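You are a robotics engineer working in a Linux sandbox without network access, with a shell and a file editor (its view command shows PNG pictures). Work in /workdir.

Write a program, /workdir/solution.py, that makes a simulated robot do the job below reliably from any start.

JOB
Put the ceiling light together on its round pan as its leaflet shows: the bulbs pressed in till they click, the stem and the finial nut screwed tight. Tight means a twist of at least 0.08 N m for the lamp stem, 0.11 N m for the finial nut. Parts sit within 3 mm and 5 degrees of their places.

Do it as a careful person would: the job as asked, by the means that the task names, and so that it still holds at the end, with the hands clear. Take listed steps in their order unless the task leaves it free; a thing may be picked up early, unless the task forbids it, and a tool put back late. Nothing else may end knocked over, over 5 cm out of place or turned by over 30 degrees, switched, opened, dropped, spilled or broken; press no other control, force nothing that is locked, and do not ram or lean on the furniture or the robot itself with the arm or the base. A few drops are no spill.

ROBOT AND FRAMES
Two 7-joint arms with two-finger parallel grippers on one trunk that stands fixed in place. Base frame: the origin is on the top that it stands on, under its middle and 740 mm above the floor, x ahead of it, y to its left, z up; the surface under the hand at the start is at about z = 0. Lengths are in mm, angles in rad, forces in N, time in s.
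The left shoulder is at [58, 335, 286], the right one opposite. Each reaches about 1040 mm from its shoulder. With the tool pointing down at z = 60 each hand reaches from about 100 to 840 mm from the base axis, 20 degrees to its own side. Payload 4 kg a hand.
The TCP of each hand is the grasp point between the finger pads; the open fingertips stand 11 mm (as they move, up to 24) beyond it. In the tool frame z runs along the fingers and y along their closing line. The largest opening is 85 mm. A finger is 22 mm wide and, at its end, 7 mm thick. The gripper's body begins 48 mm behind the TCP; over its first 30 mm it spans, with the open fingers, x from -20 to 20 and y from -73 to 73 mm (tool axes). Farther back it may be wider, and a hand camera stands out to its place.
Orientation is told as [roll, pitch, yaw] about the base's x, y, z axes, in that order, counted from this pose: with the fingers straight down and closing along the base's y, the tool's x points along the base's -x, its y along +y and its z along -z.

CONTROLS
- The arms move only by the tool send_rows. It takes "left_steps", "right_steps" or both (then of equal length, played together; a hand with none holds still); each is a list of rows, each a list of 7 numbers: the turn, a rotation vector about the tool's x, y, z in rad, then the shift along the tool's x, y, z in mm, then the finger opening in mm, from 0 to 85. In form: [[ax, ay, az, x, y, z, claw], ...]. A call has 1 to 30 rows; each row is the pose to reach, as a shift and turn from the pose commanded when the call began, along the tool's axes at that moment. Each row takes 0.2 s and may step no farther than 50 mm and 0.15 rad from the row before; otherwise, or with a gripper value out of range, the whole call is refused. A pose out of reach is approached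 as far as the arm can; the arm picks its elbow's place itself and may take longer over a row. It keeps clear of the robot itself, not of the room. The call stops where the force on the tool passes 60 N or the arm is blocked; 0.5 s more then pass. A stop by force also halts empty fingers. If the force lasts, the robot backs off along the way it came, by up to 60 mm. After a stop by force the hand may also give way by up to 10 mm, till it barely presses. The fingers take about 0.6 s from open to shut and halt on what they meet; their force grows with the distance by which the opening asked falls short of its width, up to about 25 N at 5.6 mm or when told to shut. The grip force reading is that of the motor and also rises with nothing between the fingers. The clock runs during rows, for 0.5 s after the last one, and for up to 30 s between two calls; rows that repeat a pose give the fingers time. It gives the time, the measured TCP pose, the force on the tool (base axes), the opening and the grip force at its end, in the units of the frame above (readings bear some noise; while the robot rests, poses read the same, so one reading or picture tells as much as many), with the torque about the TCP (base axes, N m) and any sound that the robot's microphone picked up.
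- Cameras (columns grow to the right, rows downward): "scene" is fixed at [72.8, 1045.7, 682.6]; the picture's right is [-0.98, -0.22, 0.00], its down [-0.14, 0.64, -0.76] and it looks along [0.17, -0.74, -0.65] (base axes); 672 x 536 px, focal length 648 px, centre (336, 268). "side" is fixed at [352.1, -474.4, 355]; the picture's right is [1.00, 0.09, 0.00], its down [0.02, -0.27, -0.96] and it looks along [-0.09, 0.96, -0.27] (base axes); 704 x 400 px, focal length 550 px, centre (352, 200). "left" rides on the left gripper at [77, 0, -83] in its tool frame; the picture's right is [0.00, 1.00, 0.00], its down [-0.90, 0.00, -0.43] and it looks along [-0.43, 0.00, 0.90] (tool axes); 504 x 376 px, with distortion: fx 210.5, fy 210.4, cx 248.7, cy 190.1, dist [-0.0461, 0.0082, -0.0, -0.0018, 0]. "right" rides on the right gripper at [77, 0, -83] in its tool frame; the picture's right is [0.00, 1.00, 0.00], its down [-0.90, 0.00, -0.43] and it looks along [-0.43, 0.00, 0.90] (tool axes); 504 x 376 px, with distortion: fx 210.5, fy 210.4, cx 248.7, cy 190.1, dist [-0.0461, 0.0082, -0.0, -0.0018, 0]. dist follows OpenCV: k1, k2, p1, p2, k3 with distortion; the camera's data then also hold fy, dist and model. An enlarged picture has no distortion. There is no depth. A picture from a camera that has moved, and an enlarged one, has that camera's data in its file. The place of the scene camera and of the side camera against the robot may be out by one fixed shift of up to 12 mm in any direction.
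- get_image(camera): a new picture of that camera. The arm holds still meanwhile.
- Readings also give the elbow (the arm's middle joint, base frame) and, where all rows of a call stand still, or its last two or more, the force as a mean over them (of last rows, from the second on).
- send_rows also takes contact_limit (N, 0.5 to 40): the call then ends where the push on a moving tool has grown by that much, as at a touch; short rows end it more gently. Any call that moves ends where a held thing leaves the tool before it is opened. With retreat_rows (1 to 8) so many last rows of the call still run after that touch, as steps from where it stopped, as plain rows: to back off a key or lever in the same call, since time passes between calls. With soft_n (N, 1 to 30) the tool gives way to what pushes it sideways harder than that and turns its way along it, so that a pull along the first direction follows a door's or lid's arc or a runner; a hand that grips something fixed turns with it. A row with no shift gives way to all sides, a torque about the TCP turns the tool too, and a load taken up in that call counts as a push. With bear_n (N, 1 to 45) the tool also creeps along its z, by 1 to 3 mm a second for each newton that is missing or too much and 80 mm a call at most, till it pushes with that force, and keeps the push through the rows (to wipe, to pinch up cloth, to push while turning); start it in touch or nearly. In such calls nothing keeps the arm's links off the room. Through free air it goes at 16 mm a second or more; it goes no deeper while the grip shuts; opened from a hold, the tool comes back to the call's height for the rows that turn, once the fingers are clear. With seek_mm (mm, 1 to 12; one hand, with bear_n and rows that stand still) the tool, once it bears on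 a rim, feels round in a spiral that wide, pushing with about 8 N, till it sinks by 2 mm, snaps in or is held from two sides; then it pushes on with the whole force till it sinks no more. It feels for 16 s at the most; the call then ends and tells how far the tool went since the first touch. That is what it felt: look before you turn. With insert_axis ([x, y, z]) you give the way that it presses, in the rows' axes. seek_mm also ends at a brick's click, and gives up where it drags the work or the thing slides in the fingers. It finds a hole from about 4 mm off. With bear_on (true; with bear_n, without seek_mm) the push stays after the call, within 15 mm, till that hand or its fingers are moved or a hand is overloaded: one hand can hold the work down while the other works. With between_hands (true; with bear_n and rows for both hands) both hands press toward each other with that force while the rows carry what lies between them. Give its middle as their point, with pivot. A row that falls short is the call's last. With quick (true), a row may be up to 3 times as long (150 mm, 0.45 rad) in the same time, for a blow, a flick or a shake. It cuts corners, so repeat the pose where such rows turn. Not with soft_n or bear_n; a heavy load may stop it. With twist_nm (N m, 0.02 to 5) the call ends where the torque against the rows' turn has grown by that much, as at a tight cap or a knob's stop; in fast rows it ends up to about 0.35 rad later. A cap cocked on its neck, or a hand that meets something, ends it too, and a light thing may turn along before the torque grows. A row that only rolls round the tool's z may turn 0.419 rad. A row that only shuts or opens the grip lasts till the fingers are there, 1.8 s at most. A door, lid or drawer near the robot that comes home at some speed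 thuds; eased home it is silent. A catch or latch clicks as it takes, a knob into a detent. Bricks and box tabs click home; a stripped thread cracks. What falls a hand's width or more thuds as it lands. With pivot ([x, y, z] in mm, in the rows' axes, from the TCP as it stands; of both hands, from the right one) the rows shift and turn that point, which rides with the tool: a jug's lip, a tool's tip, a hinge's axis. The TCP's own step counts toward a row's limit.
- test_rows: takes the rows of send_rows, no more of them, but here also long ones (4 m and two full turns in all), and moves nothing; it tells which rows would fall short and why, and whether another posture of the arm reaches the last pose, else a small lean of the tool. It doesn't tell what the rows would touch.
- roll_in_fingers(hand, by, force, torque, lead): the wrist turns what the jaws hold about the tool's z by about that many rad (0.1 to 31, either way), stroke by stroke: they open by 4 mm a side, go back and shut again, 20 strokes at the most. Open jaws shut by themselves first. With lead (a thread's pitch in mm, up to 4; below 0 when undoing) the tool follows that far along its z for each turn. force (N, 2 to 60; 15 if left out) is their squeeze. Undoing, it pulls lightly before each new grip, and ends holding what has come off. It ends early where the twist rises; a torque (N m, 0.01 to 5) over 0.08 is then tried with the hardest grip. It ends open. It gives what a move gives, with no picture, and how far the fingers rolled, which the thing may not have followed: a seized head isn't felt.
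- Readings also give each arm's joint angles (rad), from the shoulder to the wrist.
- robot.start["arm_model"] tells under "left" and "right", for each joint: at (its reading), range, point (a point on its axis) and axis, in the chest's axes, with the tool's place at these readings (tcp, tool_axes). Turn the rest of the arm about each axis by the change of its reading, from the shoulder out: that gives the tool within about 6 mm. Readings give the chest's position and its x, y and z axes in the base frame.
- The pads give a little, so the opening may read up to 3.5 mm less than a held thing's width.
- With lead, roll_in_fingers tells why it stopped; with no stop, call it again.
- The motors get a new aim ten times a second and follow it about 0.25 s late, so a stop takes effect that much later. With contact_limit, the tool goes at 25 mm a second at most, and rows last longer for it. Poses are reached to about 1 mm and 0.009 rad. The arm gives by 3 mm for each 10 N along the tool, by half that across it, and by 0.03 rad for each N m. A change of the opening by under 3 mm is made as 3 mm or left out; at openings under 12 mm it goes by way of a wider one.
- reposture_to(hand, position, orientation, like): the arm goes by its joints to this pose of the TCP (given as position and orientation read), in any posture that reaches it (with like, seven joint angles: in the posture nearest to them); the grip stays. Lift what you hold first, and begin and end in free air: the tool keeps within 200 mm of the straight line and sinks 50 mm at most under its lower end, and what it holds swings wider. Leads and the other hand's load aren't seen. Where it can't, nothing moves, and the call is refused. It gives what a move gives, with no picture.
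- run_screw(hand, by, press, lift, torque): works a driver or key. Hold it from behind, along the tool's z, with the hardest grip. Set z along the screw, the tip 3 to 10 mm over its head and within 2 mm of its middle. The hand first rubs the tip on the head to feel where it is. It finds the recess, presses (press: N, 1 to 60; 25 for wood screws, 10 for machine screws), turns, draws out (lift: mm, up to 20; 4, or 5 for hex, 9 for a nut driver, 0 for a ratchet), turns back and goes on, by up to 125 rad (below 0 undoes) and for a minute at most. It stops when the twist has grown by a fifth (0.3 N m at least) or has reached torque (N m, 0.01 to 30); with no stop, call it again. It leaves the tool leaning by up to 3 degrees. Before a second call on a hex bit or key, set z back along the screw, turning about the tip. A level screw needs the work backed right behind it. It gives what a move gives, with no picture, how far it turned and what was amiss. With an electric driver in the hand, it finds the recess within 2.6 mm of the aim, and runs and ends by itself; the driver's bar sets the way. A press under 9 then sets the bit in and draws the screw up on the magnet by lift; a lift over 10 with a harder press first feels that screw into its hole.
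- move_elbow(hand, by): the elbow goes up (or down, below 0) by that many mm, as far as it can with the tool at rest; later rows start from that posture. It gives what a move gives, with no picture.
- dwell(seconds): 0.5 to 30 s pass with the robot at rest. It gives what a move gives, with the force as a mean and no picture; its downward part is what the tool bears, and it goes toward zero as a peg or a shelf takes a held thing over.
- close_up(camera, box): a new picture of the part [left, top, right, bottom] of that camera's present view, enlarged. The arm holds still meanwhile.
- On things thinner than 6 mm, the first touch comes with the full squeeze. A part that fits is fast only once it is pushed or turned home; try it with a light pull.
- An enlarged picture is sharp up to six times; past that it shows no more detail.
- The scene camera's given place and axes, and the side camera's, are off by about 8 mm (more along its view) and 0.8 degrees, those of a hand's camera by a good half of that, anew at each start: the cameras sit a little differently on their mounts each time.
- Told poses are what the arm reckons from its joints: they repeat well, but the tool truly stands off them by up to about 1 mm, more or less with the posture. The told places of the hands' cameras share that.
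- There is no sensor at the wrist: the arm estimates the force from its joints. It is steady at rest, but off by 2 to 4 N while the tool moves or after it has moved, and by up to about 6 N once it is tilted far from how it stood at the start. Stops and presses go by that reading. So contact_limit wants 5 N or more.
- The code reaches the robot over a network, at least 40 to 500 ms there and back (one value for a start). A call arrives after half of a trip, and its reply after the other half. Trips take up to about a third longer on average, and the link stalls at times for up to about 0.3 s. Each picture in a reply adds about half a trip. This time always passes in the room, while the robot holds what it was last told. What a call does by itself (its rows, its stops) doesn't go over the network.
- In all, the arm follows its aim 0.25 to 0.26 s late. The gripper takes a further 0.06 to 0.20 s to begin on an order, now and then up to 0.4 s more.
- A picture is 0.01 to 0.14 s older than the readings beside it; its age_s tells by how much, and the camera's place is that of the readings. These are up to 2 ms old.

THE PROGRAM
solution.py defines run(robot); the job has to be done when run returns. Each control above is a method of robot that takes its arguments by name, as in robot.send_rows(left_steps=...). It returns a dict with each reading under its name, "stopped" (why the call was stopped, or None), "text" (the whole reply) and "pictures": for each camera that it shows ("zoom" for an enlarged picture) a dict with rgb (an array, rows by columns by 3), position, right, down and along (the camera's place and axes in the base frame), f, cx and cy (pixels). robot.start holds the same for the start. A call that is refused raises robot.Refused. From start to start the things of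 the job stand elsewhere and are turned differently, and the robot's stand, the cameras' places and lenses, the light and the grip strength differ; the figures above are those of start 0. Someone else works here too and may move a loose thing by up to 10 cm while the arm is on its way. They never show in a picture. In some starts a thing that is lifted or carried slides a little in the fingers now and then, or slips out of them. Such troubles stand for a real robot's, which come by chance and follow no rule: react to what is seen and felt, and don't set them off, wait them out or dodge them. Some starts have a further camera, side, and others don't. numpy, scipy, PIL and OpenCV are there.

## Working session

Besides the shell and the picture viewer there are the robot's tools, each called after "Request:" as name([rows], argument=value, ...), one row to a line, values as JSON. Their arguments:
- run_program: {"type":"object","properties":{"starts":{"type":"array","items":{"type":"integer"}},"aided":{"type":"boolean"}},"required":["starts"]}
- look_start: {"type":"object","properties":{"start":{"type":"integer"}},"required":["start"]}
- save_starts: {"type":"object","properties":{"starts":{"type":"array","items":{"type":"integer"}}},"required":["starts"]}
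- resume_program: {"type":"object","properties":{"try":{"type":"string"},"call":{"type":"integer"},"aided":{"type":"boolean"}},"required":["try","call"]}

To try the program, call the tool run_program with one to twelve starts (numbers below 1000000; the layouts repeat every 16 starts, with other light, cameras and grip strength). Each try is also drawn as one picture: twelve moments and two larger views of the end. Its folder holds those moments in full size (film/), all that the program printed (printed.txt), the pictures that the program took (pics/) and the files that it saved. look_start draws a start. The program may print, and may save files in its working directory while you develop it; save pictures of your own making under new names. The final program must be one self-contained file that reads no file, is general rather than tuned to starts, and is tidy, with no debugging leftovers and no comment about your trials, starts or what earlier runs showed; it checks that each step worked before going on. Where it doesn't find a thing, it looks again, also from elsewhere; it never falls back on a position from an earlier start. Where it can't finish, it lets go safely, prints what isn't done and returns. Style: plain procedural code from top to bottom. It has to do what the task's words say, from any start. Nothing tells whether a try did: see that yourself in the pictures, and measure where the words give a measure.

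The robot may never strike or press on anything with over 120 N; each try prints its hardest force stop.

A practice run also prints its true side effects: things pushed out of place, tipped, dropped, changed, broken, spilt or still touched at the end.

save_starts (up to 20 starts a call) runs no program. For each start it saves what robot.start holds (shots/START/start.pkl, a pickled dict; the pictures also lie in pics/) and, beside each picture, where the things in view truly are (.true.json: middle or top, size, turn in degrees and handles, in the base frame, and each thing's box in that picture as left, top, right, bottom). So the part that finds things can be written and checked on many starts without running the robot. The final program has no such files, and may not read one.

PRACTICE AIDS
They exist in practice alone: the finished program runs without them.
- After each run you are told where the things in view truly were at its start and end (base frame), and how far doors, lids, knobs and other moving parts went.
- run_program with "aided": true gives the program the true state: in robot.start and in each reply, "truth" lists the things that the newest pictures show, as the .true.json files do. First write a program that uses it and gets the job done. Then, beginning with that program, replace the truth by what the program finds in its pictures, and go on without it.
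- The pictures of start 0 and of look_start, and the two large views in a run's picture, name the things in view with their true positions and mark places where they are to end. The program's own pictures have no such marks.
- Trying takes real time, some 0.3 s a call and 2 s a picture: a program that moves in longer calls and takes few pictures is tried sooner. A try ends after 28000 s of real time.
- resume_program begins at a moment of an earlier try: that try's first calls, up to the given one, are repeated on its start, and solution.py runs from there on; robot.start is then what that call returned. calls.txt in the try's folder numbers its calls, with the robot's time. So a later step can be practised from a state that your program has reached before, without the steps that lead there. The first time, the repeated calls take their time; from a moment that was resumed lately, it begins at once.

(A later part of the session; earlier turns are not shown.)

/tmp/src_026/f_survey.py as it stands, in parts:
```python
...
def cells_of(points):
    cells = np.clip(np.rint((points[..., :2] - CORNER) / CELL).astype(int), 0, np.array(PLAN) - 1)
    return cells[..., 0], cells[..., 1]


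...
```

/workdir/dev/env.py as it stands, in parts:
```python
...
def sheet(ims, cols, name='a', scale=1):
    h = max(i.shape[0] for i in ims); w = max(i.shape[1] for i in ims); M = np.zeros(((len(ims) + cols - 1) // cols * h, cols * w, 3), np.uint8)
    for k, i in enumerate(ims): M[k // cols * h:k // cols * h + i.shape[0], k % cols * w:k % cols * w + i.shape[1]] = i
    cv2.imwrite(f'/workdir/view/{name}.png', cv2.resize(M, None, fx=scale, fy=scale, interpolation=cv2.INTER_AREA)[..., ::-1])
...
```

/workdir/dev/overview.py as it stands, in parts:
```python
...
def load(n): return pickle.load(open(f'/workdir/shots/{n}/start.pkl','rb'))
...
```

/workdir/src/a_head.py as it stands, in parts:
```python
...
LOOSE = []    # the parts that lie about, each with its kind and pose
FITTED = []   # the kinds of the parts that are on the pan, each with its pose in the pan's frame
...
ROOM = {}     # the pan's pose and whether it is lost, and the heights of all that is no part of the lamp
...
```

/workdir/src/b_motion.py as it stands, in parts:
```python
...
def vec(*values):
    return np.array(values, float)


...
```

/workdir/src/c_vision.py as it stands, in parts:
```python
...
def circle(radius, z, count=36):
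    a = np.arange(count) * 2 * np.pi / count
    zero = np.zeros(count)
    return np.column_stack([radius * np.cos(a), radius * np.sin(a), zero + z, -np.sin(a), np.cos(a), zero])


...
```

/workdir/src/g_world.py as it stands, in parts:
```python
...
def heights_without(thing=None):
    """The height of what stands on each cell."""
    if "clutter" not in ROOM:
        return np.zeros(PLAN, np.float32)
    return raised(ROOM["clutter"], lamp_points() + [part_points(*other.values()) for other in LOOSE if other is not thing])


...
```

```bash
cd /workdir; ls runs | tail -12; grep -n "at its end\|TROUBLE\|REFUSED" runs/027_start53/log.txt | cut -c1-260 | head -30; cat dev/load2.py; cat dev/plan2.py | head -40; cat dev/map1.py | head -40
```

```text
026_start32
026_start33
026_start34
026_start35
026_start37
026_start38
026_start39
026_start42
027_start48
027_start52
027_start53
027_start58
88:!! TROUBLE in pick: the left hand didn't get hold of the reflector
251:!! TROUBLE in fit_load: forced
395:!! TROUBLE in pick: the left hand met something on its way down to the bulb
540:!! TROUBLE in set_on_lamp: the bulb didn't go down into its place
631:!! TROUBLE in screw_tight: the stem didn't come tight
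793:!! TROUBLE in screw_tight: the finial didn't come tight
802:!! TROUBLE in sight_lamp: the lamp isn't where it was
831:!! TROUBLE in find_pan: the pan wasn't seen
837:!! TROUBLE in put_down: the left arm stopped on its way: stopped in row 6 (left hand): the force on the tool passed its limit at 60 N (the readings are from after the stop); the commanded pose is now the measured one
868:!! TROUBLE in find_pan: the pan wasn't seen
894:!! TROUBLE in find_pan: the pan wasn't seen
900:!! TROUBLE in put_down: the left arm stopped on its way: stopped in row 6 (left hand): the force on the tool passed its limit at 69 N (the readings are from after the stop); the commanded pose is now the measured one
931:!! TROUBLE in find_pan: the pan wasn't seen
957:!! TROUBLE in find_pan: the pan wasn't seen
962:!! TROUBLE in put_down: the left arm stopped on its way: stopped in row 6 (left hand): the force on the tool passed its limit at 66 N (the readings are from after the stop); the commanded pose is now the measured one
971:!! TROUBLE in put_down: the left arm stopped on its way: stopped in row 6 (left hand): the force on the tool passed its limit at 68 N (the readings are from after the stop); the commanded pose is now the measured one
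980:!! TROUBLE in put_down: the left arm stopped on its way: stopped in row 7 (left hand): the force on the tool passed its limit at 90 N (the readings are from after the stop); the commanded pose is now the measured one
exec(open('/workdir/dev/env.py').read())
# replay every own/viewer sight_load of a run with the present code
import re, copy
def replay(e, rolls):
    own = e['hand'] in e['load']; h = e['hand'] if own else OTHER[e['hand']]
    v = VS(e)[0]; LOAD.clear(); LOAD.update(copy.deepcopy(e['load'])); AIM.update(e['tools']); AIM[e['hand']] = v['tool']
    globals()['look_at'] = lambda *a: v
    shares = []; fp = fit_part
    def spy(*a, **k): out = fp(*a, **k); shares.append(round(out[1], 2)); return out
    globals()['fit_part'] = spy
    try: sight_load(None, h, None if own else e['hand'], rolls)
    except Trouble as t: print(t)
    finally: globals()['fit_part'] = fp
    return AIM[h] @ LOAD[h]['pose'], shares, v, h
if __name__ == '__main__':
  ims = []
  for run in sorted(glob.glob('/workdir/runs/' + sys.argv[1])):
    if not os.path.exists(run + '/log.pkl') or run.endswith('026_start37'): continue
    F = [e for e in pickle.load(open(run + '/log.pkl', 'rb'))['fits'] if e['name'].endswith('sight_load')]
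    for tri in zip(F[::3], F[1::3], F[2::3]):
        e = tri[int(np.argmax([tri[0]['share'], tri[1]['share'] - .02, tri[2]['share'] - .06]))]
        if e['hand'] not in e['load']: continue
        L = e['load'][e['hand']]; k = L['kind']; across_ = abs(L['pose'][2, 2]) < .4
        pose, shares, v, h = replay(e, all_round(48)[:24] if k == 'bulb' and across_ else steps(.1 * (k == 'reflector'), .05))
        d = pose[:3, 3] - e['pose'][:3, 3]; t = np.degrees(norm(swing(pose[:3, 2], e['pose'][:3, 2])))
        if norm(d) > .7 or t > 1:
            print(run[-11:], e['name'][:4], k, 'old', round(e['share'], 2), 'new', shares, d, round(t, 1), flush=True)
            im = overlay(v, seen_outline(PARTS[k]['outline'], e['pose'], v), col=(0, 0, 255)); ims.append(overlay(v, seen_outline(PARTS[k]['outline'], pose, v), im=im))
  if ims: sheet(ims[:12], 4, scale=.55)
exec(open('/workdir/dev/env.py').read())
import time
for n in map(int, sys.argv[1:]):
    r, l = pickle.load(open(f'/tmp/world{n}.pkl', 'rb')); ROOM.update(r); LOOSE[:] = l; FITTED[:] = []; s = ''; t0 = time.time()
    for kind in ORDER:
        for k in range(4):
            plans = [(plan(t), t) for t in LOOSE if t['kind'] == kind]
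            if not plans: s += f' {kind} NONE'; break
            (c, h, hold, w, spot), t = min(plans, key=lambda p: p[0][0])
            s += f" {kind[:3]}:{h[0]}{norm(lean_and_twist(h, levelled(t['pose']) @ hold)[0]):.1f}/{c:.1f}" + "E" * int(w > 50)
            if spot is None: LOOSE[:] = [o for o in LOOSE if o is not t]; break
            t['pose'] = spot; s += '>'
        g, e, _ = upright_grips(kind); hh = OTHER[h] if is_lying(t['pose']) else h
        C = seat_costs(hh, kind, g, heights_without()) + e; i, j = np.unravel_index(C.argmin(), C.shape)
        if kind == 'bulb': s += f'[{e[j] / 2.5:.1f}]'
        FITTED.append((kind, seats(kind)[i]))
    print(n, s, flush=True)
exec(open('/workdir/dev/env.py').read())
import time
NAMES = dict(pan='lamp pan', reflector='reflector', bulb='light bulb', stem='lamp stem', dome='dome shade', ring='trim ring', finial='finial nut')
W = ['reflector'] + ['bulb'] * 3 + ['stem', 'dome', 'ring', 'finial']
for n in map(int, sys.argv[1:]):
    vs = survey_of(n); t0 = time.time(); add_tints(vs); T = truth_of(n); map_table(vs, W); s = ''
    for th in LOOSE:
        c = middle(*th.values()); d = min(norm(c[:2] - t['centre'][:2]) for t in T if t['name'] == NAMES[th['kind']]); s += f" {th['kind'][:3]} {d:.1f}"
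    print(n, round(time.time() - t0), len(LOOSE), s, flush=True)
    pickle.dump((dict(ROOM), list(LOOSE)), open(f'/tmp/world{n}.pkl', 'wb'))
```

```bash
cd /workdir; grep -n "at its end" runs/027*/log.txt | cut -c1-330 | head -12; f=$(grep -l "at its end" runs/027*/log.txt | head -1); n=$(grep -n "at its end" $f | head -1 | cut -d: -f1); sed -n "$((n-22)),$((n+6))p" $f | cut -c1-250
```

```text
runs/027_start52/log.txt:399:   #334 835.7 send l [267.0, 578.8, 328.9] [-0.0, 0.0, 2.1] w22.4 F[1.2, 0.3, -7.4] q3 2.3 q7 -3.1  {'left hand out of reach, approached as far as the arm can': 'row 24 (row 24: joint 6, 7 at its end (1 is at the shoulder); short by 3.0 mm and 0.035 rad)'}
runs/027_start52/log.txt:400:!! TROUBLE in take_stock: the left arm stopped on its way: row 24 (row 24: joint 6, 7 at its end (1 is at the shoulder); short by 3.0 mm and 0.035 rad)
runs/027_start52/log.txt:402:   #335 837.0 send l [266.6, 579.4, 329.2] [-0.0, 0.0, 2.1] w22.4 F[0.2, 0.5, -7.6] q3 2.3 q7 -3.1  {'left hand out of reach, approached as far as the arm can': 'row 2 (row 2: joint 6, 7 at its end (1 is at the shoulder); short by 8.0 mm and 0.122 rad)'}
runs/027_start52/log.txt:403:!! TROUBLE in take_stock: the left arm stopped on its way: row 2 (row 2: joint 6, 7 at its end (1 is at the shoulder); short by 8.0 mm and 0.122 rad)
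runs/027_start52/log.txt:405:   #336 838.2 send l [265.4, 579.6, 329.6] [-0.01, 0.0, 2.11] w22.4 F[0.4, 2.2, -9.3] q3 2.3 q7 -3.1  {'left hand out of reach, approached as far as the arm can': 'row 2 (row 2: joint 6, 7 at its end (1 is at the shoulder); short by 8.0 mm and 0.122 rad)'}
runs/027_start52/log.txt:406:!! TROUBLE in take_stock: the left arm stopped on its way: row 2 (row 2: joint 6, 7 at its end (1 is at the shoulder); short by 8.0 mm and 0.122 rad)
runs/027_start52/log.txt:408:   #337 839.6 send l [264.0, 579.7, 329.4] [-0.01, 0.0, 2.11] w22.4 F[2.3, 0.8, -6.8] q3 2.3 q7 -3.1  {'left hand out of reach, approached as far as the arm can': 'row 2 (row 2: joint 6, 7 at its end (1 is at the shoulder); short by 8.0 mm and 0.122 rad)'}
runs/027_start52/log.txt:409:!! TROUBLE in take_stock: the left arm stopped on its way: row 2 (row 2: joint 6, 7 at its end (1 is at the shoulder); short by 8.0 mm and 0.122 rad)
runs/027_start52/log.txt:411:   #338 840.9 send l [263.4, 580.7, 329.0] [-0.01, 0.0, 2.12] w22.4 F[-0.4, 2.3, -7.3] q3 2.3 q7 -3.1  {'left hand out of reach, approached as far as the arm can': 'row 2 (row 2: joint 6, 7 at its end (1 is at the shoulder); short by 8.0 mm and 0.122 rad)'}
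runs/027_start52/log.txt:412:!! TROUBLE in take_stock: the left arm stopped on its way: row 2 (row 2: joint 6, 7 at its end (1 is at the shoulder); short by 8.0 mm and 0.122 rad)
runs/027_start52/log.txt:414:   #339 842.2 send l [261.4, 581.0, 329.8] [-0.02, 0.0, 2.13] w22.4 F[1.2, 1.6, -6.7] q3 2.3 q7 -3.1  {'left hand out of reach, approached as far as the arm can': 'row 2 (row 2: joint 6, 7 at its end (1 is at the shoulder); short by 8.0 mm and 0.122 rad)'}
runs/027_start52/log.txt:415:!! TROUBLE in take_stock: the left arm stopped on its way: row 2 (row 2: joint 6, 7 at its end (1 is at the shoulder); short by 8.0 mm and 0.122 rad)
   #320 649.2 send l [440.5, 479.2, 137.0] [0.0, 0.01, -2.81] w22.4 F[2.0, 3.2, -2.1] q3 0.1 q7 0.1  
== fit_load ['left'] after call 320
   #321 651.9 send l [277.1, 493.3, 219.9] [0.0, 0.01, -2.62] w22.4 F[1.5, 0.7, -2.4] q3 0.2 q7 0.1  
   #322 653.2 send l [277.9, 493.4, 163.9] [0.0, 0.01, -2.62] w22.4 F[1.5, 0.5, -1.3] q3 0.3 q7 0.2  
      fit f323_067_sight_lamp share 0.79 [277.4, 494.9, -0.5] [-0.0, 0.0, -89.2] moved [0.4, 0.3, -0.0]
      fit f324_068_sight_lamp share 0.46 [277.4, 494.7, -0.5] [-0.0, 0.0, -89.2] moved [0.0, -0.1, -0.0]
      fit f325_069_sight_load share 0.84 [277.0, 494.2, 77.7] [0.7, -0.4, 15.0] moved [-1.2, 0.0, -0.8]
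      fit f325_070_sight_load share 0.84 [277.0, 494.2, 77.7] [0.7, -0.4, 15.0] moved [-0.6, 0.4, -0.8]
      fit f325_071_sight_load share 0.84 [277.0, 494.2, 77.7] [0.7, -0.4, 15.0] moved [-0.6, 0.4, -0.8]
      rel [-1.1, -0.6, 86.7] [-177.9, -23.4, 0.3]
   #326 656.8 send l [278.6, 494.8, 137.4] [0.0, -0.01, -2.6] w22.4 F[1.2, 1.3, -1.5] q3 0.2 q7 0.2  
   #327 660.3 send{'contact_limit': 6} l [278.6, 494.9, 106.1] [0.0, -0.01, -2.6] w22.0 F[2.0, 0.6, -0.8] q3 0.2 q7 0.3 stopped in row 13 (left hand): touch 
   high stem 0.0
   #328 697.3 roll l [278.0, 495.3, 104.0] [-0.0, 0.0, -0.04] w33.6 F[2.2, 1.6, -0.5] q3 -1.3 q7 2.8  {'fingers rolled': 10.001, 'strokes': 4}
   #329 698.4 send l [277.3, 494.3, 102.9] [-0.0, 0.0, -0.04] w33.6 F[1.4, 1.5, -0.8] q3 -1.3 q7 2.8  
   #330 749.7 roll l [277.5, 495.4, 101.1] [0.0, 0.01, 1.58] w33.2 F[2.2, -0.4, -1.1] q3 -1.0 q7 1.4 the twist at the wrist rose to the torque asked for {'fingers rolled': 8.395, 'strokes': 5}
!! FORCED
   #331 826.0 roll l [277.0, 496.8, 105.1] [-0.01, 0.0, 0.7] w34.4 F[0.1, 2.0, -1.7] q3 1.0 q7 -2.5  {'fingers rolled': -17.977, 'strokes': 6}
   #332 827.6 send l [277.0, 496.8, 105.1] [-0.0, 0.0, 0.7] w22.4 F[0.1, 1.4, -1.4] q3 1.0 q7 -2.5  
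!! TROUBLE in screw_tight: the stem didn't come tight
== take_stock [] after call 332
   #333 828.9 send l [276.0, 495.9, 165.3] [-0.0, 0.0, 0.7] w22.4 F[-0.5, 1.4, -9.1] q3 1.2 q7 -2.8  
   #334 835.7 send l [267.0, 578.8, 328.9] [-0.0, 0.0, 2.1] w22.4 F[1.2, 0.3, -7.4] q3 2.3 q7 -3.1  {'left hand out of reach, approached as far as the arm can': 'row 24 (row 24: joint 6, 7 at its end (1 is at the shoulder); short by 3.0 mm and 0.035 
!! TROUBLE in take_stock: the left arm stopped on its way: row 24 (row 24: joint 6, 7 at its end (1 is at the shoulder); short by 3.0 mm and 0.035 rad)
== take_stock [] after call 334
   #335 837.0 send l [266.6, 579.4, 329.2] [-0.0, 0.0, 2.1] w22.4 F[0.2, 0.5, -7.6] q3 2.3 q7 -3.1  {'left hand out of reach, approached as far as the arm can': 'row 2 (row 2: joint 6, 7 at its end (1 is at the shoulder); short by 8.0 mm and 0.122 ra
!! TROUBLE in take_stock: the left arm stopped on its way: row 2 (row 2: joint 6, 7 at its end (1 is at the shoulder); short by 8.0 mm and 0.122 rad)
== take_stock [] after call 335
   #336 838.2 send l [265.4, 579.6, 329.6] [-0.01, 0.0, 2.11] w22.4 F[0.4, 2.2, -9.3] q3 2.3 q7 -3.1  {'left hand out of reach, approached as far as the arm can': 'row 2 (row 2: joint 6, 7 at its end (1 is at the shoulder); short by 8.0 mm and 0.122 
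```

```bash
cd /workdir; cat > dev/maps.py <<'E'
exec(open('/workdir/dev/env.py').read())
ims = []
for n in range(16):
    r, l = pickle.load(open(f'/tmp/world{n}.pkl', 'rb')); ROOM.update(r); LOOSE[:] = l; FITTED[:] = []
    h = heights_without()
    im = cv2.applyColorMap(np.clip(np.sqrt(h) * 20, 0, 255).astype(np.uint8), cv2.COLORMAP_VIRIDIS)[..., ::-1].copy()
    for x in (200, 400, 600):
        for y in range(-600, 801, 200):
            c = cells_of(vec(x, y, 0)); cv2.circle(im, (int(c[1]), int(c[0])), 2, (255, 0, 0) if y else (255, 255, 255), -1)
    im = im[60:420, 130:930][::-1, ::-1].copy(); cv2.putText(im, str(n), (5, 20), 0, .7, (255, 255, 255), 2)
    ims.append(im)
sheet(ims, 3, scale=.7)
E
python3 dev/maps.py
```

```text
(no output)
```

View /workdir/view/a.png

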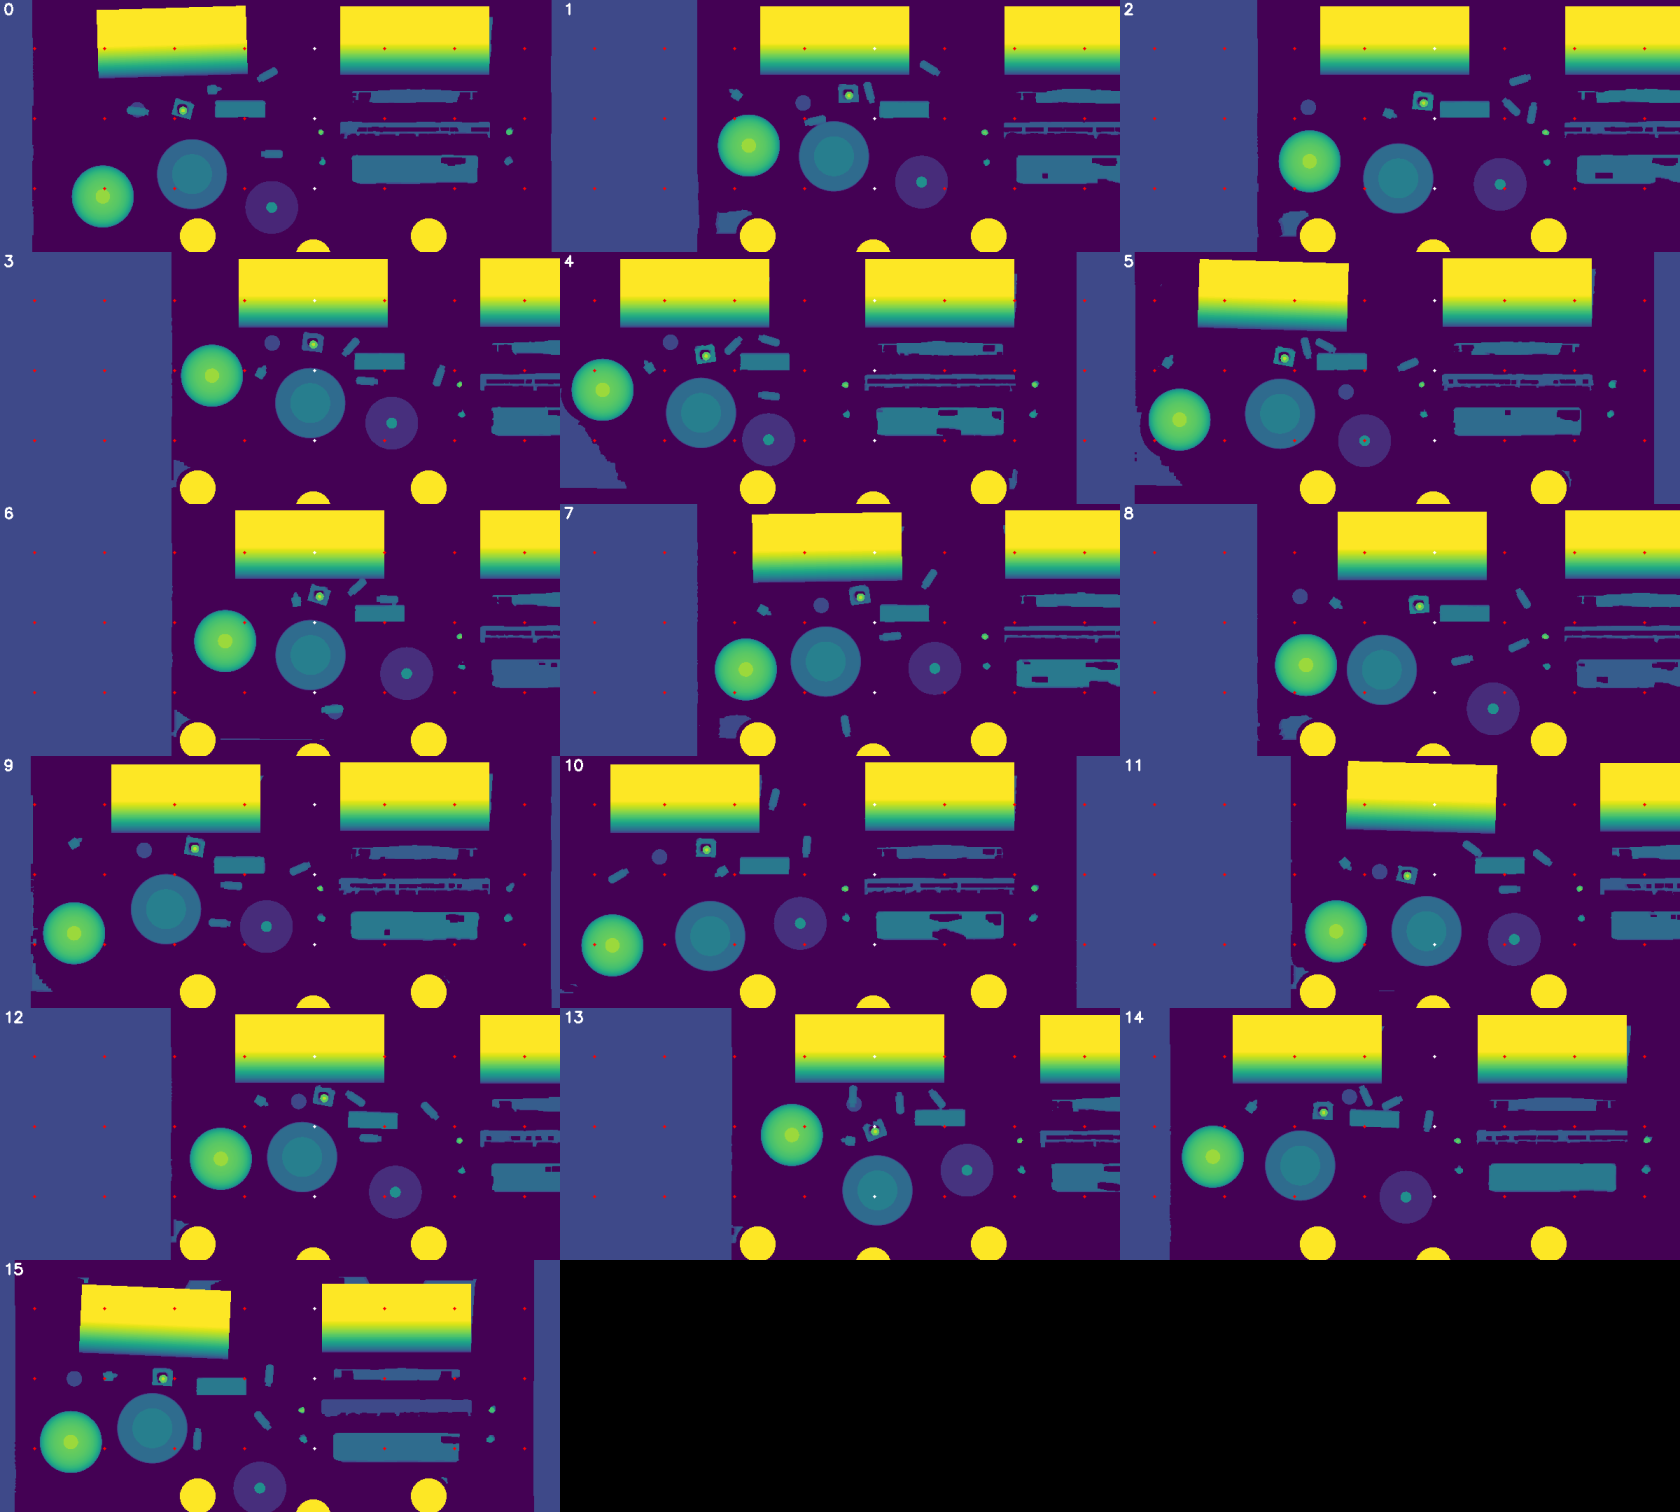

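```bash
cd /workdir; grep -B1 -A2 "high bulb" runs/027*/log.txt | grep -v "^--" | sed 's/runs.027_//; s/log.txt//; s/send{.contact_limit.: /{/; s/stopped in row//' | cut -c1-170 | head -120
```

```text
start48/-   #193 348.4 {6} l [267.2, 386.0, 88.4] [-0.0, -0.16, -2.73] w20.8 F[-0.9, -1.6, -1.1] q3 -0.4 q7 -0.3  5 (left hand): touch 
start48/:   high bulb 8.3
start48/-   #194 349.5 send l [267.1, 385.7, 95.3] [-0.0, -0.16, -2.73] w20.8 F[-0.4, -0.8, -1.3] q3 -0.4 q7 -0.3  
start48/-   #195 350.7 send l [268.1, 386.8, 95.5] [-0.0, -0.16, -2.6] w20.8 F[-0.4, -0.5, -0.8] q3 -0.3 q7 -0.4  
start48/-   #196 352.2 {6} l [267.7, 386.6, 91.2] [-0.0, -0.16, -2.6] w20.8 F[-0.9, 0.4, 1.1] q3 -0.3 q7 -0.4  3 (left hand): touch 
start48/:   high bulb 11.1
start48/-   #197 354.0 send l [267.9, 386.3, 95.5] [-0.0, -0.16, -2.6] w20.8 F[-0.8, 0.7, -0.4] q3 -0.3 q7 -0.4  
start48/-   #198 355.4 send l [265.7, 385.1, 94.9] [-0.0, -0.16, -2.84] w20.8 F[0.9, 0.4, -0.4] q3 -0.4 q7 -0.3  
start48/-   #199 357.1 {6} l [266.9, 385.3, 88.3] [-0.0, -0.16, -2.84] w20.8 F[1.3, -1.3, 0.0] q3 -0.4 q7 -0.3  5 (left hand): touch 
start48/:   high bulb 8.2
start48/-   #200 358.1 send l [265.8, 384.8, 95.7] [-0.0, -0.16, -2.84] w20.8 F[-0.5, 0.1, -0.5] q3 -0.4 q7 -0.3  
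start48/-   #201 359.3 send l [267.1, 385.2, 95.7] [-0.0, -0.16, -2.73] w20.8 F[-1.8, -0.2, -0.3] q3 -0.4 q7 -0.3  
start48/-   #202 361.5 {6} l [267.1, 385.0, 81.9] [-0.0, -0.16, -2.73] w20.8 F[-0.5, 0.6, 1.2] q3 -0.3 q7 -0.3  7 (left hand): touch 
start48/:   high bulb 1.8
start48/-   #203 363.1 {18} l [266.5, 385.2, 80.8] [-0.0, -0.15, -2.73] w20.8 F[-0.3, 0.2, 0.3] q3 -0.3 q7 -0.3  3 (left hand): touch {'heard': 'snap'}
start48/-   #204 364.5 send l [266.5, 385.2, 80.8] [-0.0, -0.15, -2.73] w29.7 F[0.2, 0.7, 0.0] q3 -0.3 q7 -0.3  
start48/-   #263 498.8 {6} r [254.5, 311.0, 89.9] [-0.0, 0.02, -0.37] w20.5 F[0.1, 0.9, 3.5] q3 -0.6 q7 1.3  5 (right hand): touch 
start48/:   high bulb 9.1
start48/-   #264 499.8 send r [254.2, 310.7, 96.5] [-0.0, 0.02, -0.37] w20.5 F[0.0, 0.9, 1.3] q3 -0.6 q7 1.3  
start48/-   #265 501.0 send r [254.9, 311.6, 96.1] [0.0, 0.01, -0.26] w20.5 F[0.5, -2.1, -0.7] q3 -0.6 q7 1.4  
start48/-   #266 502.4 {6} r [254.9, 311.9, 92.6] [0.0, 0.01, -0.26] w20.5 F[0.9, -2.5, 1.3] q3 -0.6 q7 1.4  3 (right hand): touch 
start48/:   high bulb 11.8
start48/-   #267 503.4 send r [254.7, 312.0, 97.0] [0.0, 0.01, -0.26] w20.5 F[0.8, -1.1, -0.4] q3 -0.6 q7 1.4  
start48/-   #268 504.9 send r [253.7, 310.5, 94.7] [-0.0, 0.01, -0.49] w20.5 F[0.6, -0.6, -0.6] q3 -0.6 q7 1.2  
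start48/-   #269 506.5 {6} r [253.9, 311.2, 92.2] [-0.0, 0.01, -0.49] w20.5 F[0.3, 0.3, 0.9] q3 -0.6 q7 1.2  4 (right hand): touch 
start48/:   high bulb 11.4
start48/-   #270 507.5 send r [253.8, 311.1, 96.7] [-0.0, 0.01, -0.48] w20.5 F[-0.6, -0.4, 0.5] q3 -0.6 q7 1.2  
start48/-   #271 508.7 send r [255.4, 311.3, 96.0] [-0.0, 0.01, -0.37] w20.5 F[1.4, -0.2, -0.2] q3 -0.6 q7 1.3  
start48/-   #272 510.5 {6} r [254.2, 310.8, 89.2] [-0.0, 0.02, -0.37] w20.5 F[2.0, 1.1, 1.6] q3 -0.6 q7 1.3  5 (right hand): touch 
start48/:   high bulb 8.4
start48/-   #273 511.7 send r [255.1, 310.2, 96.5] [-0.0, 0.01, -0.37] w20.5 F[0.2, -1.3, 4.0] q3 -0.6 q7 1.3  
start48/-   #274 512.9 send r [256.0, 311.7, 97.0] [0.0, 0.01, -0.25] w20.5 F[0.5, -0.9, 1.8] q3 -0.6 q7 1.4  
start48/-   #275 514.6 {6} r [256.4, 312.4, 92.8] [0.0, 0.01, -0.25] w20.5 F[0.2, -1.1, 3.1] q3 -0.6 q7 1.4  5 (right hand): touch 
start48/:   high bulb 12.0
start48/-   #276 515.6 send r [256.0, 312.3, 96.9] [0.0, 0.01, -0.25] w20.5 F[-0.5, -0.5, -0.5] q3 -0.6 q7 1.4  
start48/-   #277 517.0 send r [253.9, 310.1, 96.1] [0.0, 0.02, -0.48] w20.5 F[1.1, -0.3, 0.4] q3 -0.6 q7 1.2  
start48/-   #278 518.6 {6} r [253.5, 310.0, 92.5] [0.0, 0.02, -0.48] w20.5 F[1.2, -0.1, 2.7] q3 -0.6 q7 1.2  4 (right hand): touch 
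start48/:   high bulb 11.7
start48/-   #279 519.6 send r [253.0, 310.8, 97.1] [0.0, 0.02, -0.48] w20.5 F[0.8, -0.6, 0.3] q3 -0.6 q7 1.2  
start48/-   #280 520.8 send r [256.1, 311.7, 95.9] [0.0, 0.02, -0.38] w20.5 F[-1.1, 0.2, -1.2] q3 -0.6 q7 1.3  
start48/-   #281 522.3 {6} r [255.9, 311.9, 92.5] [0.0, 0.02, -0.38] w20.5 F[-0.9, 1.2, 1.3] q3 -0.6 q7 1.3  3 (right hand): touch 
start48/:   high bulb 11.7
start48/-   #282 523.3 send r [256.0, 311.9, 97.0] [0.0, 0.02, -0.38] w20.5 F[0.0, 1.7, -0.8] q3 -0.6 q7 1.3  
start48/-   #283 524.5 send r [253.6, 311.6, 95.3] [-0.0, 0.01, -0.24] w20.5 F[2.0, 0.2, 1.0] q3 -0.6 q7 1.4  
start48/-   #284 525.9 {6} r [253.6, 311.7, 92.7] [0.0, 0.01, -0.24] w20.5 F[0.2, 1.4, 2.5] q3 -0.6 q7 1.4  3 (right hand): touch 
start48/:   high bulb 11.9
start48/-   #285 526.9 send r [253.5, 311.4, 97.0] [0.0, 0.01, -0.24] w20.5 F[0.8, 1.2, 0.1] q3 -0.6 q7 1.4  
start48/-!! TROUBLE in set_on_lamp: the bulb didn't go down into its place
start48/-   #329 617.7 {6} r [257.3, 309.2, 78.5] [0.0, -0.02, -2.99] w20.8 F[0.6, -2.1, 3.6] q3 0.2 q7 -1.0  8 (right hand): touch 
start48/:   high bulb 1.1
start48/-   #330 619.1 {18} r [257.3, 309.5, 78.1] [0.0, -0.02, -2.99] w20.8 F[-0.8, -6.8, 15.7] q3 0.2 q7 -1.0  
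start48/-   #331 620.5 {26} r [257.0, 309.1, 77.3] [0.0, -0.02, -2.98] w20.8 F[-2.8, -12.9, 27.4] q3 0.2 q7 -1.0  {'heard': 'snap'}
start48/-   #391 758.7 {6} r [198.0, 352.3, 86.2] [0.0, -0.12, 2.52] w20.8 F[-0.4, 0.0, 1.9] q3 -0.0 q7 -1.9  7 (right hand): touch 
start48/:   high bulb 2.4
start48/-   #392 760.1 {18} r [198.0, 352.5, 86.0] [0.0, -0.12, 2.52] w20.8 F[-0.4, -3.2, 12.9] q3 -0.0 q7 -1.9  
start48/-   #393 761.5 {26} r [197.9, 352.4, 84.9] [-0.0, -0.13, 2.52] w20.8 F[-2.2, -8.7, 22.8] q3 -0.0 q7 -1.9  {'heard': 'snap'}
start52/-   #198 388.8 {6} l [300.7, 457.6, 81.3] [0.0, -0.02, -3.11] w20.8 F[1.1, 2.3, 0.1] q3 0.2 q7 0.6  7 (left hand): touch 
start52/:   high bulb 1.4
start52/-   #199 390.4 {18} l [300.3, 457.4, 80.0] [0.0, -0.02, -3.11] w20.8 F[1.4, 1.2, 0.1] q3 0.2 q7 0.6  3 (left hand): touch {'heard': 'snap'}
start52/-   #200 392.0 send l [300.8, 456.7, 81.3] [0.0, -0.02, -3.11] w29.2 F[0.6, 0.0, 0.8] q3 0.2 q7 0.6  
start52/-   #257 517.7 {6} l [299.9, 531.1, 78.5] [-0.01, -0.01, 2.92] w20.8 F[-0.2, -0.8, 1.4] q3 -0.1 q7 0.8  7 (left hand): touch 
start52/:   high bulb 1.1
start52/-   #258 519.3 {18} l [299.5, 531.1, 77.2] [-0.01, -0.01, 2.92] w20.8 F[-0.1, -0.5, 0.3] q3 -0.1 q7 0.8  3 (left hand): touch {'heard': 'snap'}
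start52/-   #259 520.7 send l [300.1, 531.1, 77.4] [-0.01, -0.01, 2.92] w29.2 F[3.7, -1.2, -0.6] q3 -0.1 q7 0.8  
start52/-   #293 591.3 {6} r [237.2, 483.2, 86.9] [-0.0, -0.64, 1.83] w20.8 F[2.5, -1.7, 0.1] q3 0.3 q7 -2.1  5 (right hand): touch 
start52/:   high bulb 8.9
start52/-   #294 592.4 send r [236.8, 483.6, 93.8] [-0.0, -0.65, 1.83] w20.8 F[3.0, -1.0, -2.1] q3 0.3 q7 -2.1  
start52/-   #295 593.8 send r [237.3, 485.0, 92.9] [0.0, -0.65, 1.94] w20.8 F[3.0, -0.9, -0.1] q3 0.2 q7 -2.0  
start52/-   #296 595.6 {6} r [237.9, 485.5, 89.4] [0.0, -0.65, 1.94] w20.8 F[2.5, -1.6, 1.7] q3 0.2 q7 -2.0  5 (right hand): touch 
start52/:   high bulb 11.3
start52/-   #297 596.9 send r [237.3, 485.5, 93.6] [0.0, -0.65, 1.94] w20.8 F[1.6, -1.2, 0.1] q3 0.2 q7 -2.0  
start52/-   #298 598.4 send r [233.7, 483.5, 93.2] [-0.0, -0.65, 1.71] w20.8 F[0.6, -0.4, -2.6] q3 0.3 q7 -2.2  
start52/-   #299 600.1 {6} r [233.6, 483.5, 89.9] [-0.0, -0.65, 1.71] w20.8 F[2.2, -1.4, -1.1] q3 0.3 q7 -2.2  5 (right hand): touch 
start52/:   high bulb 11.8
start52/-   #300 601.2 send r [233.5, 483.7, 94.5] [-0.0, -0.65, 1.71] w20.8 F[2.6, -1.8, -2.5] q3 0.3 q7 -2.2  
start52/-   #301 602.4 send r [236.6, 482.7, 93.2] [-0.01, -0.65, 1.82] w20.8 F[2.5, -2.1, -1.3] q3 0.3 q7 -2.1  
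start52/-   #302 604.8 {6} r [236.6, 483.5, 80.5] [-0.01, -0.65, 1.82] w20.8 F[0.9, -2.7, 1.5] q3 0.3 q7 -2.1  8 (right hand): touch 
start52/:   high bulb 2.4
start52/-   #303 606.3 {18} r [237.0, 483.9, 80.3] [-0.01, -0.65, 1.83] w20.8 F[-0.8, -6.5, 9.4] q3 0.3 q7 -2.0  
start52/-   #304 607.8 {26} r [236.8, 484.4, 79.1] [-0.01, -0.66, 1.83] w20.8 F[-0.9, -12.2, 17.6] q3 0.2 q7 -2.0  {'heard': 'snap'}
start53/-   #299 504.3 {6} l [300.7, 475.2, 80.5] [0.0, -0.02, 3.1] w20.8 F[0.1, 0.8, 0.9] q3 -0.1 q7 0.4  7 (left hand): touch 
start53/:   high bulb 1.5
start53/-   #300 505.7 {18} l [300.1, 475.1, 79.1] [0.0, -0.02, 3.1] w20.8 F[-1.6, -0.7, 1.6] q3 -0.1 q7 0.4  3 (left hand): touch {'heard': 'snap'}
start53/-   #301 507.0 send l [301.0, 475.6, 79.5] [0.0, -0.02, 3.1] w29.6 F[0.6, 1.3, 0.9] q3 -0.1 q7 0.4  
start53/-   #355 618.0 {6} l [297.6, 401.0, 82.0] [-0.0, -0.02, -2.69] w20.3 F[0.7, 0.8, 2.4] q3 -0.2 q7 -0.4  7 (left hand): touch 
start53/:   high bulb 1.8
start53/-   #356 619.4 {18} l [296.9, 400.6, 81.0] [-0.0, -0.02, -2.69] w20.3 F[0.4, -0.6, 1.2] q3 -0.2 q7 -0.4  3 (left hand): touch {'heard': 'snap'}
start53/-   #357 620.6 send l [297.1, 400.8, 81.5] [-0.0, -0.02, -2.69] w29.6 F[0.5, 0.6, 1.3] q3 -0.2 q7 -0.4  
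start53/-   #483 850.7 {6} l [237.6, 439.8, 89.4] [-0.0, -0.27, 3.11] w20.8 F[-0.1, 1.2, -1.3] q3 0.3 q7 0.4  4 (left hand): touch 
start53/:   high bulb 10.9
start53/-   #484 851.5 send l [237.3, 440.1, 93.9] [-0.0, -0.27, 3.11] w20.8 F[0.2, 1.2, -2.3] q3 0.3 q7 0.4  
start53/-   #485 852.6 send l [237.1, 441.3, 93.6] [-0.01, -0.27, -3.05] w20.8 F[0.0, -0.2, -1.7] q3 0.3 q7 0.4  
start53/-   #486 854.1 {6} l [236.3, 441.0, 87.4] [-0.01, -0.27, -3.05] w20.8 F[-0.7, -1.3, -0.4] q3 0.3 q7 0.4  4 (left hand): touch 
start53/:   high bulb 8.9
start53/-   #487 855.0 send l [237.1, 441.8, 94.0] [-0.01, -0.27, -3.05] w20.8 F[-1.1, 0.8, -1.5] q3 0.3 q7 0.4  
start53/-   #488 856.2 send l [236.7, 440.8, 94.1] [-0.01, -0.27, 3.0] w20.8 F[-0.8, 1.1, -1.0] q3 0.3 q7 0.5  
start53/-   #489 857.6 {6} l [235.0, 440.5, 89.8] [-0.01, -0.27, 3.0] w20.8 F[-0.8, 0.4, 1.0] q3 0.3 q7 0.5  4 (left hand): touch 
start53/:   high bulb 11.3
start53/-   #490 858.5 send l [236.0, 441.6, 93.0] [-0.01, -0.27, 3.0] w20.8 F[0.1, -0.4, -0.7] q3 0.3 q7 0.5  
start53/-   #491 859.6 send l [238.8, 440.5, 93.1] [0.0, -0.27, 3.11] w20.8 F[-0.2, 0.6, -1.1] q3 0.3 q7 0.4  
start53/-   #492 861.0 {6} l [239.2, 440.5, 89.8] [0.0, -0.27, 3.11] w20.8 F[0.3, -0.1, 0.3] q3 0.3 q7 0.4  4 (left hand): touch 
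start53/:   high bulb 11.3
start53/-   #493 861.8 send l [238.3, 440.4, 93.4] [0.0, -0.27, 3.11] w20.8 F[-0.2, 0.1, -1.4] q3 0.3 q7 0.4  
start53/-   #494 862.9 send l [236.3, 442.2, 93.2] [-0.01, -0.27, -3.05] w20.8 F[-0.2, 1.8, -1.0] q3 0.3 q7 0.4  
start53/-   #495 864.3 {6} l [236.2, 442.5, 89.8] [-0.01, -0.27, -3.05] w20.8 F[0.4, 1.6, -0.8] q3 0.3 q7 0.4  4 (left hand): touch 
start53/:   high bulb 11.3
start53/-   #496 865.1 send l [235.5, 442.2, 93.5] [-0.01, -0.27, -3.05] w20.8 F[0.5, 1.3, -2.2] q3 0.3 q7 0.4  
start53/-   #497 866.4 send l [236.0, 438.4, 93.7] [-0.0, -0.28, 2.99] w20.8 F[0.5, 1.0, -1.5] q3 0.2 q7 0.5  
start53/-   #498 867.9 {6} l [234.7, 438.9, 89.5] [-0.0, -0.28, 3.0] w20.8 F[0.0, 1.4, 0.3] q3 0.2 q7 0.5  4 (left hand): touch 
start53/:   high bulb 11.0
start53/-   #499 868.7 send l [235.6, 439.5, 93.0] [-0.0, -0.28, 3.0] w20.8 F[0.6, 1.6, -0.8] q3 0.2 q7 0.5  
start53/-   #500 869.8 send l [238.4, 441.0, 93.9] [-0.01, -0.27, 3.12] w20.8 F[0.5, 1.1, -0.4] q3 0.3 q7 0.4  
start53/-   #501 871.2 {6} l [239.6, 441.2, 89.8] [-0.01, -0.27, 3.11] w20.8 F[0.7, 0.8, 0.1] q3 0.3 q7 0.4  4 (left hand): touch 
start53/:   high bulb 11.3
start53/-   #502 872.1 send l [238.8, 440.9, 93.4] [-0.01, -0.27, 3.11] w20.8 F[-0.1, 0.2, -1.4] q3 0.3 q7 0.4  
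start53/-   #503 873.1 send l [234.8, 441.2, 93.3] [-0.0, -0.27, -3.05] w20.8 F[0.7, -0.1, -0.3] q3 0.3 q7 0.4  
start53/-   #504 874.4 {6} l [234.9, 442.4, 90.0] [-0.0, -0.27, -3.05] w20.8 F[1.8, 0.5, 0.1] q3 0.3 q7 0.4  3 (left hand): touch 
start53/:   high bulb 11.5
start53/-   #505 875.3 send l [234.0, 441.9, 93.6] [-0.0, -0.27, -3.05] w20.8 F[2.1, 0.2, -1.8] q3 0.3 q7 0.4  
start53/-!! TROUBLE in set_on_lamp: the bulb didn't go down into its place
```

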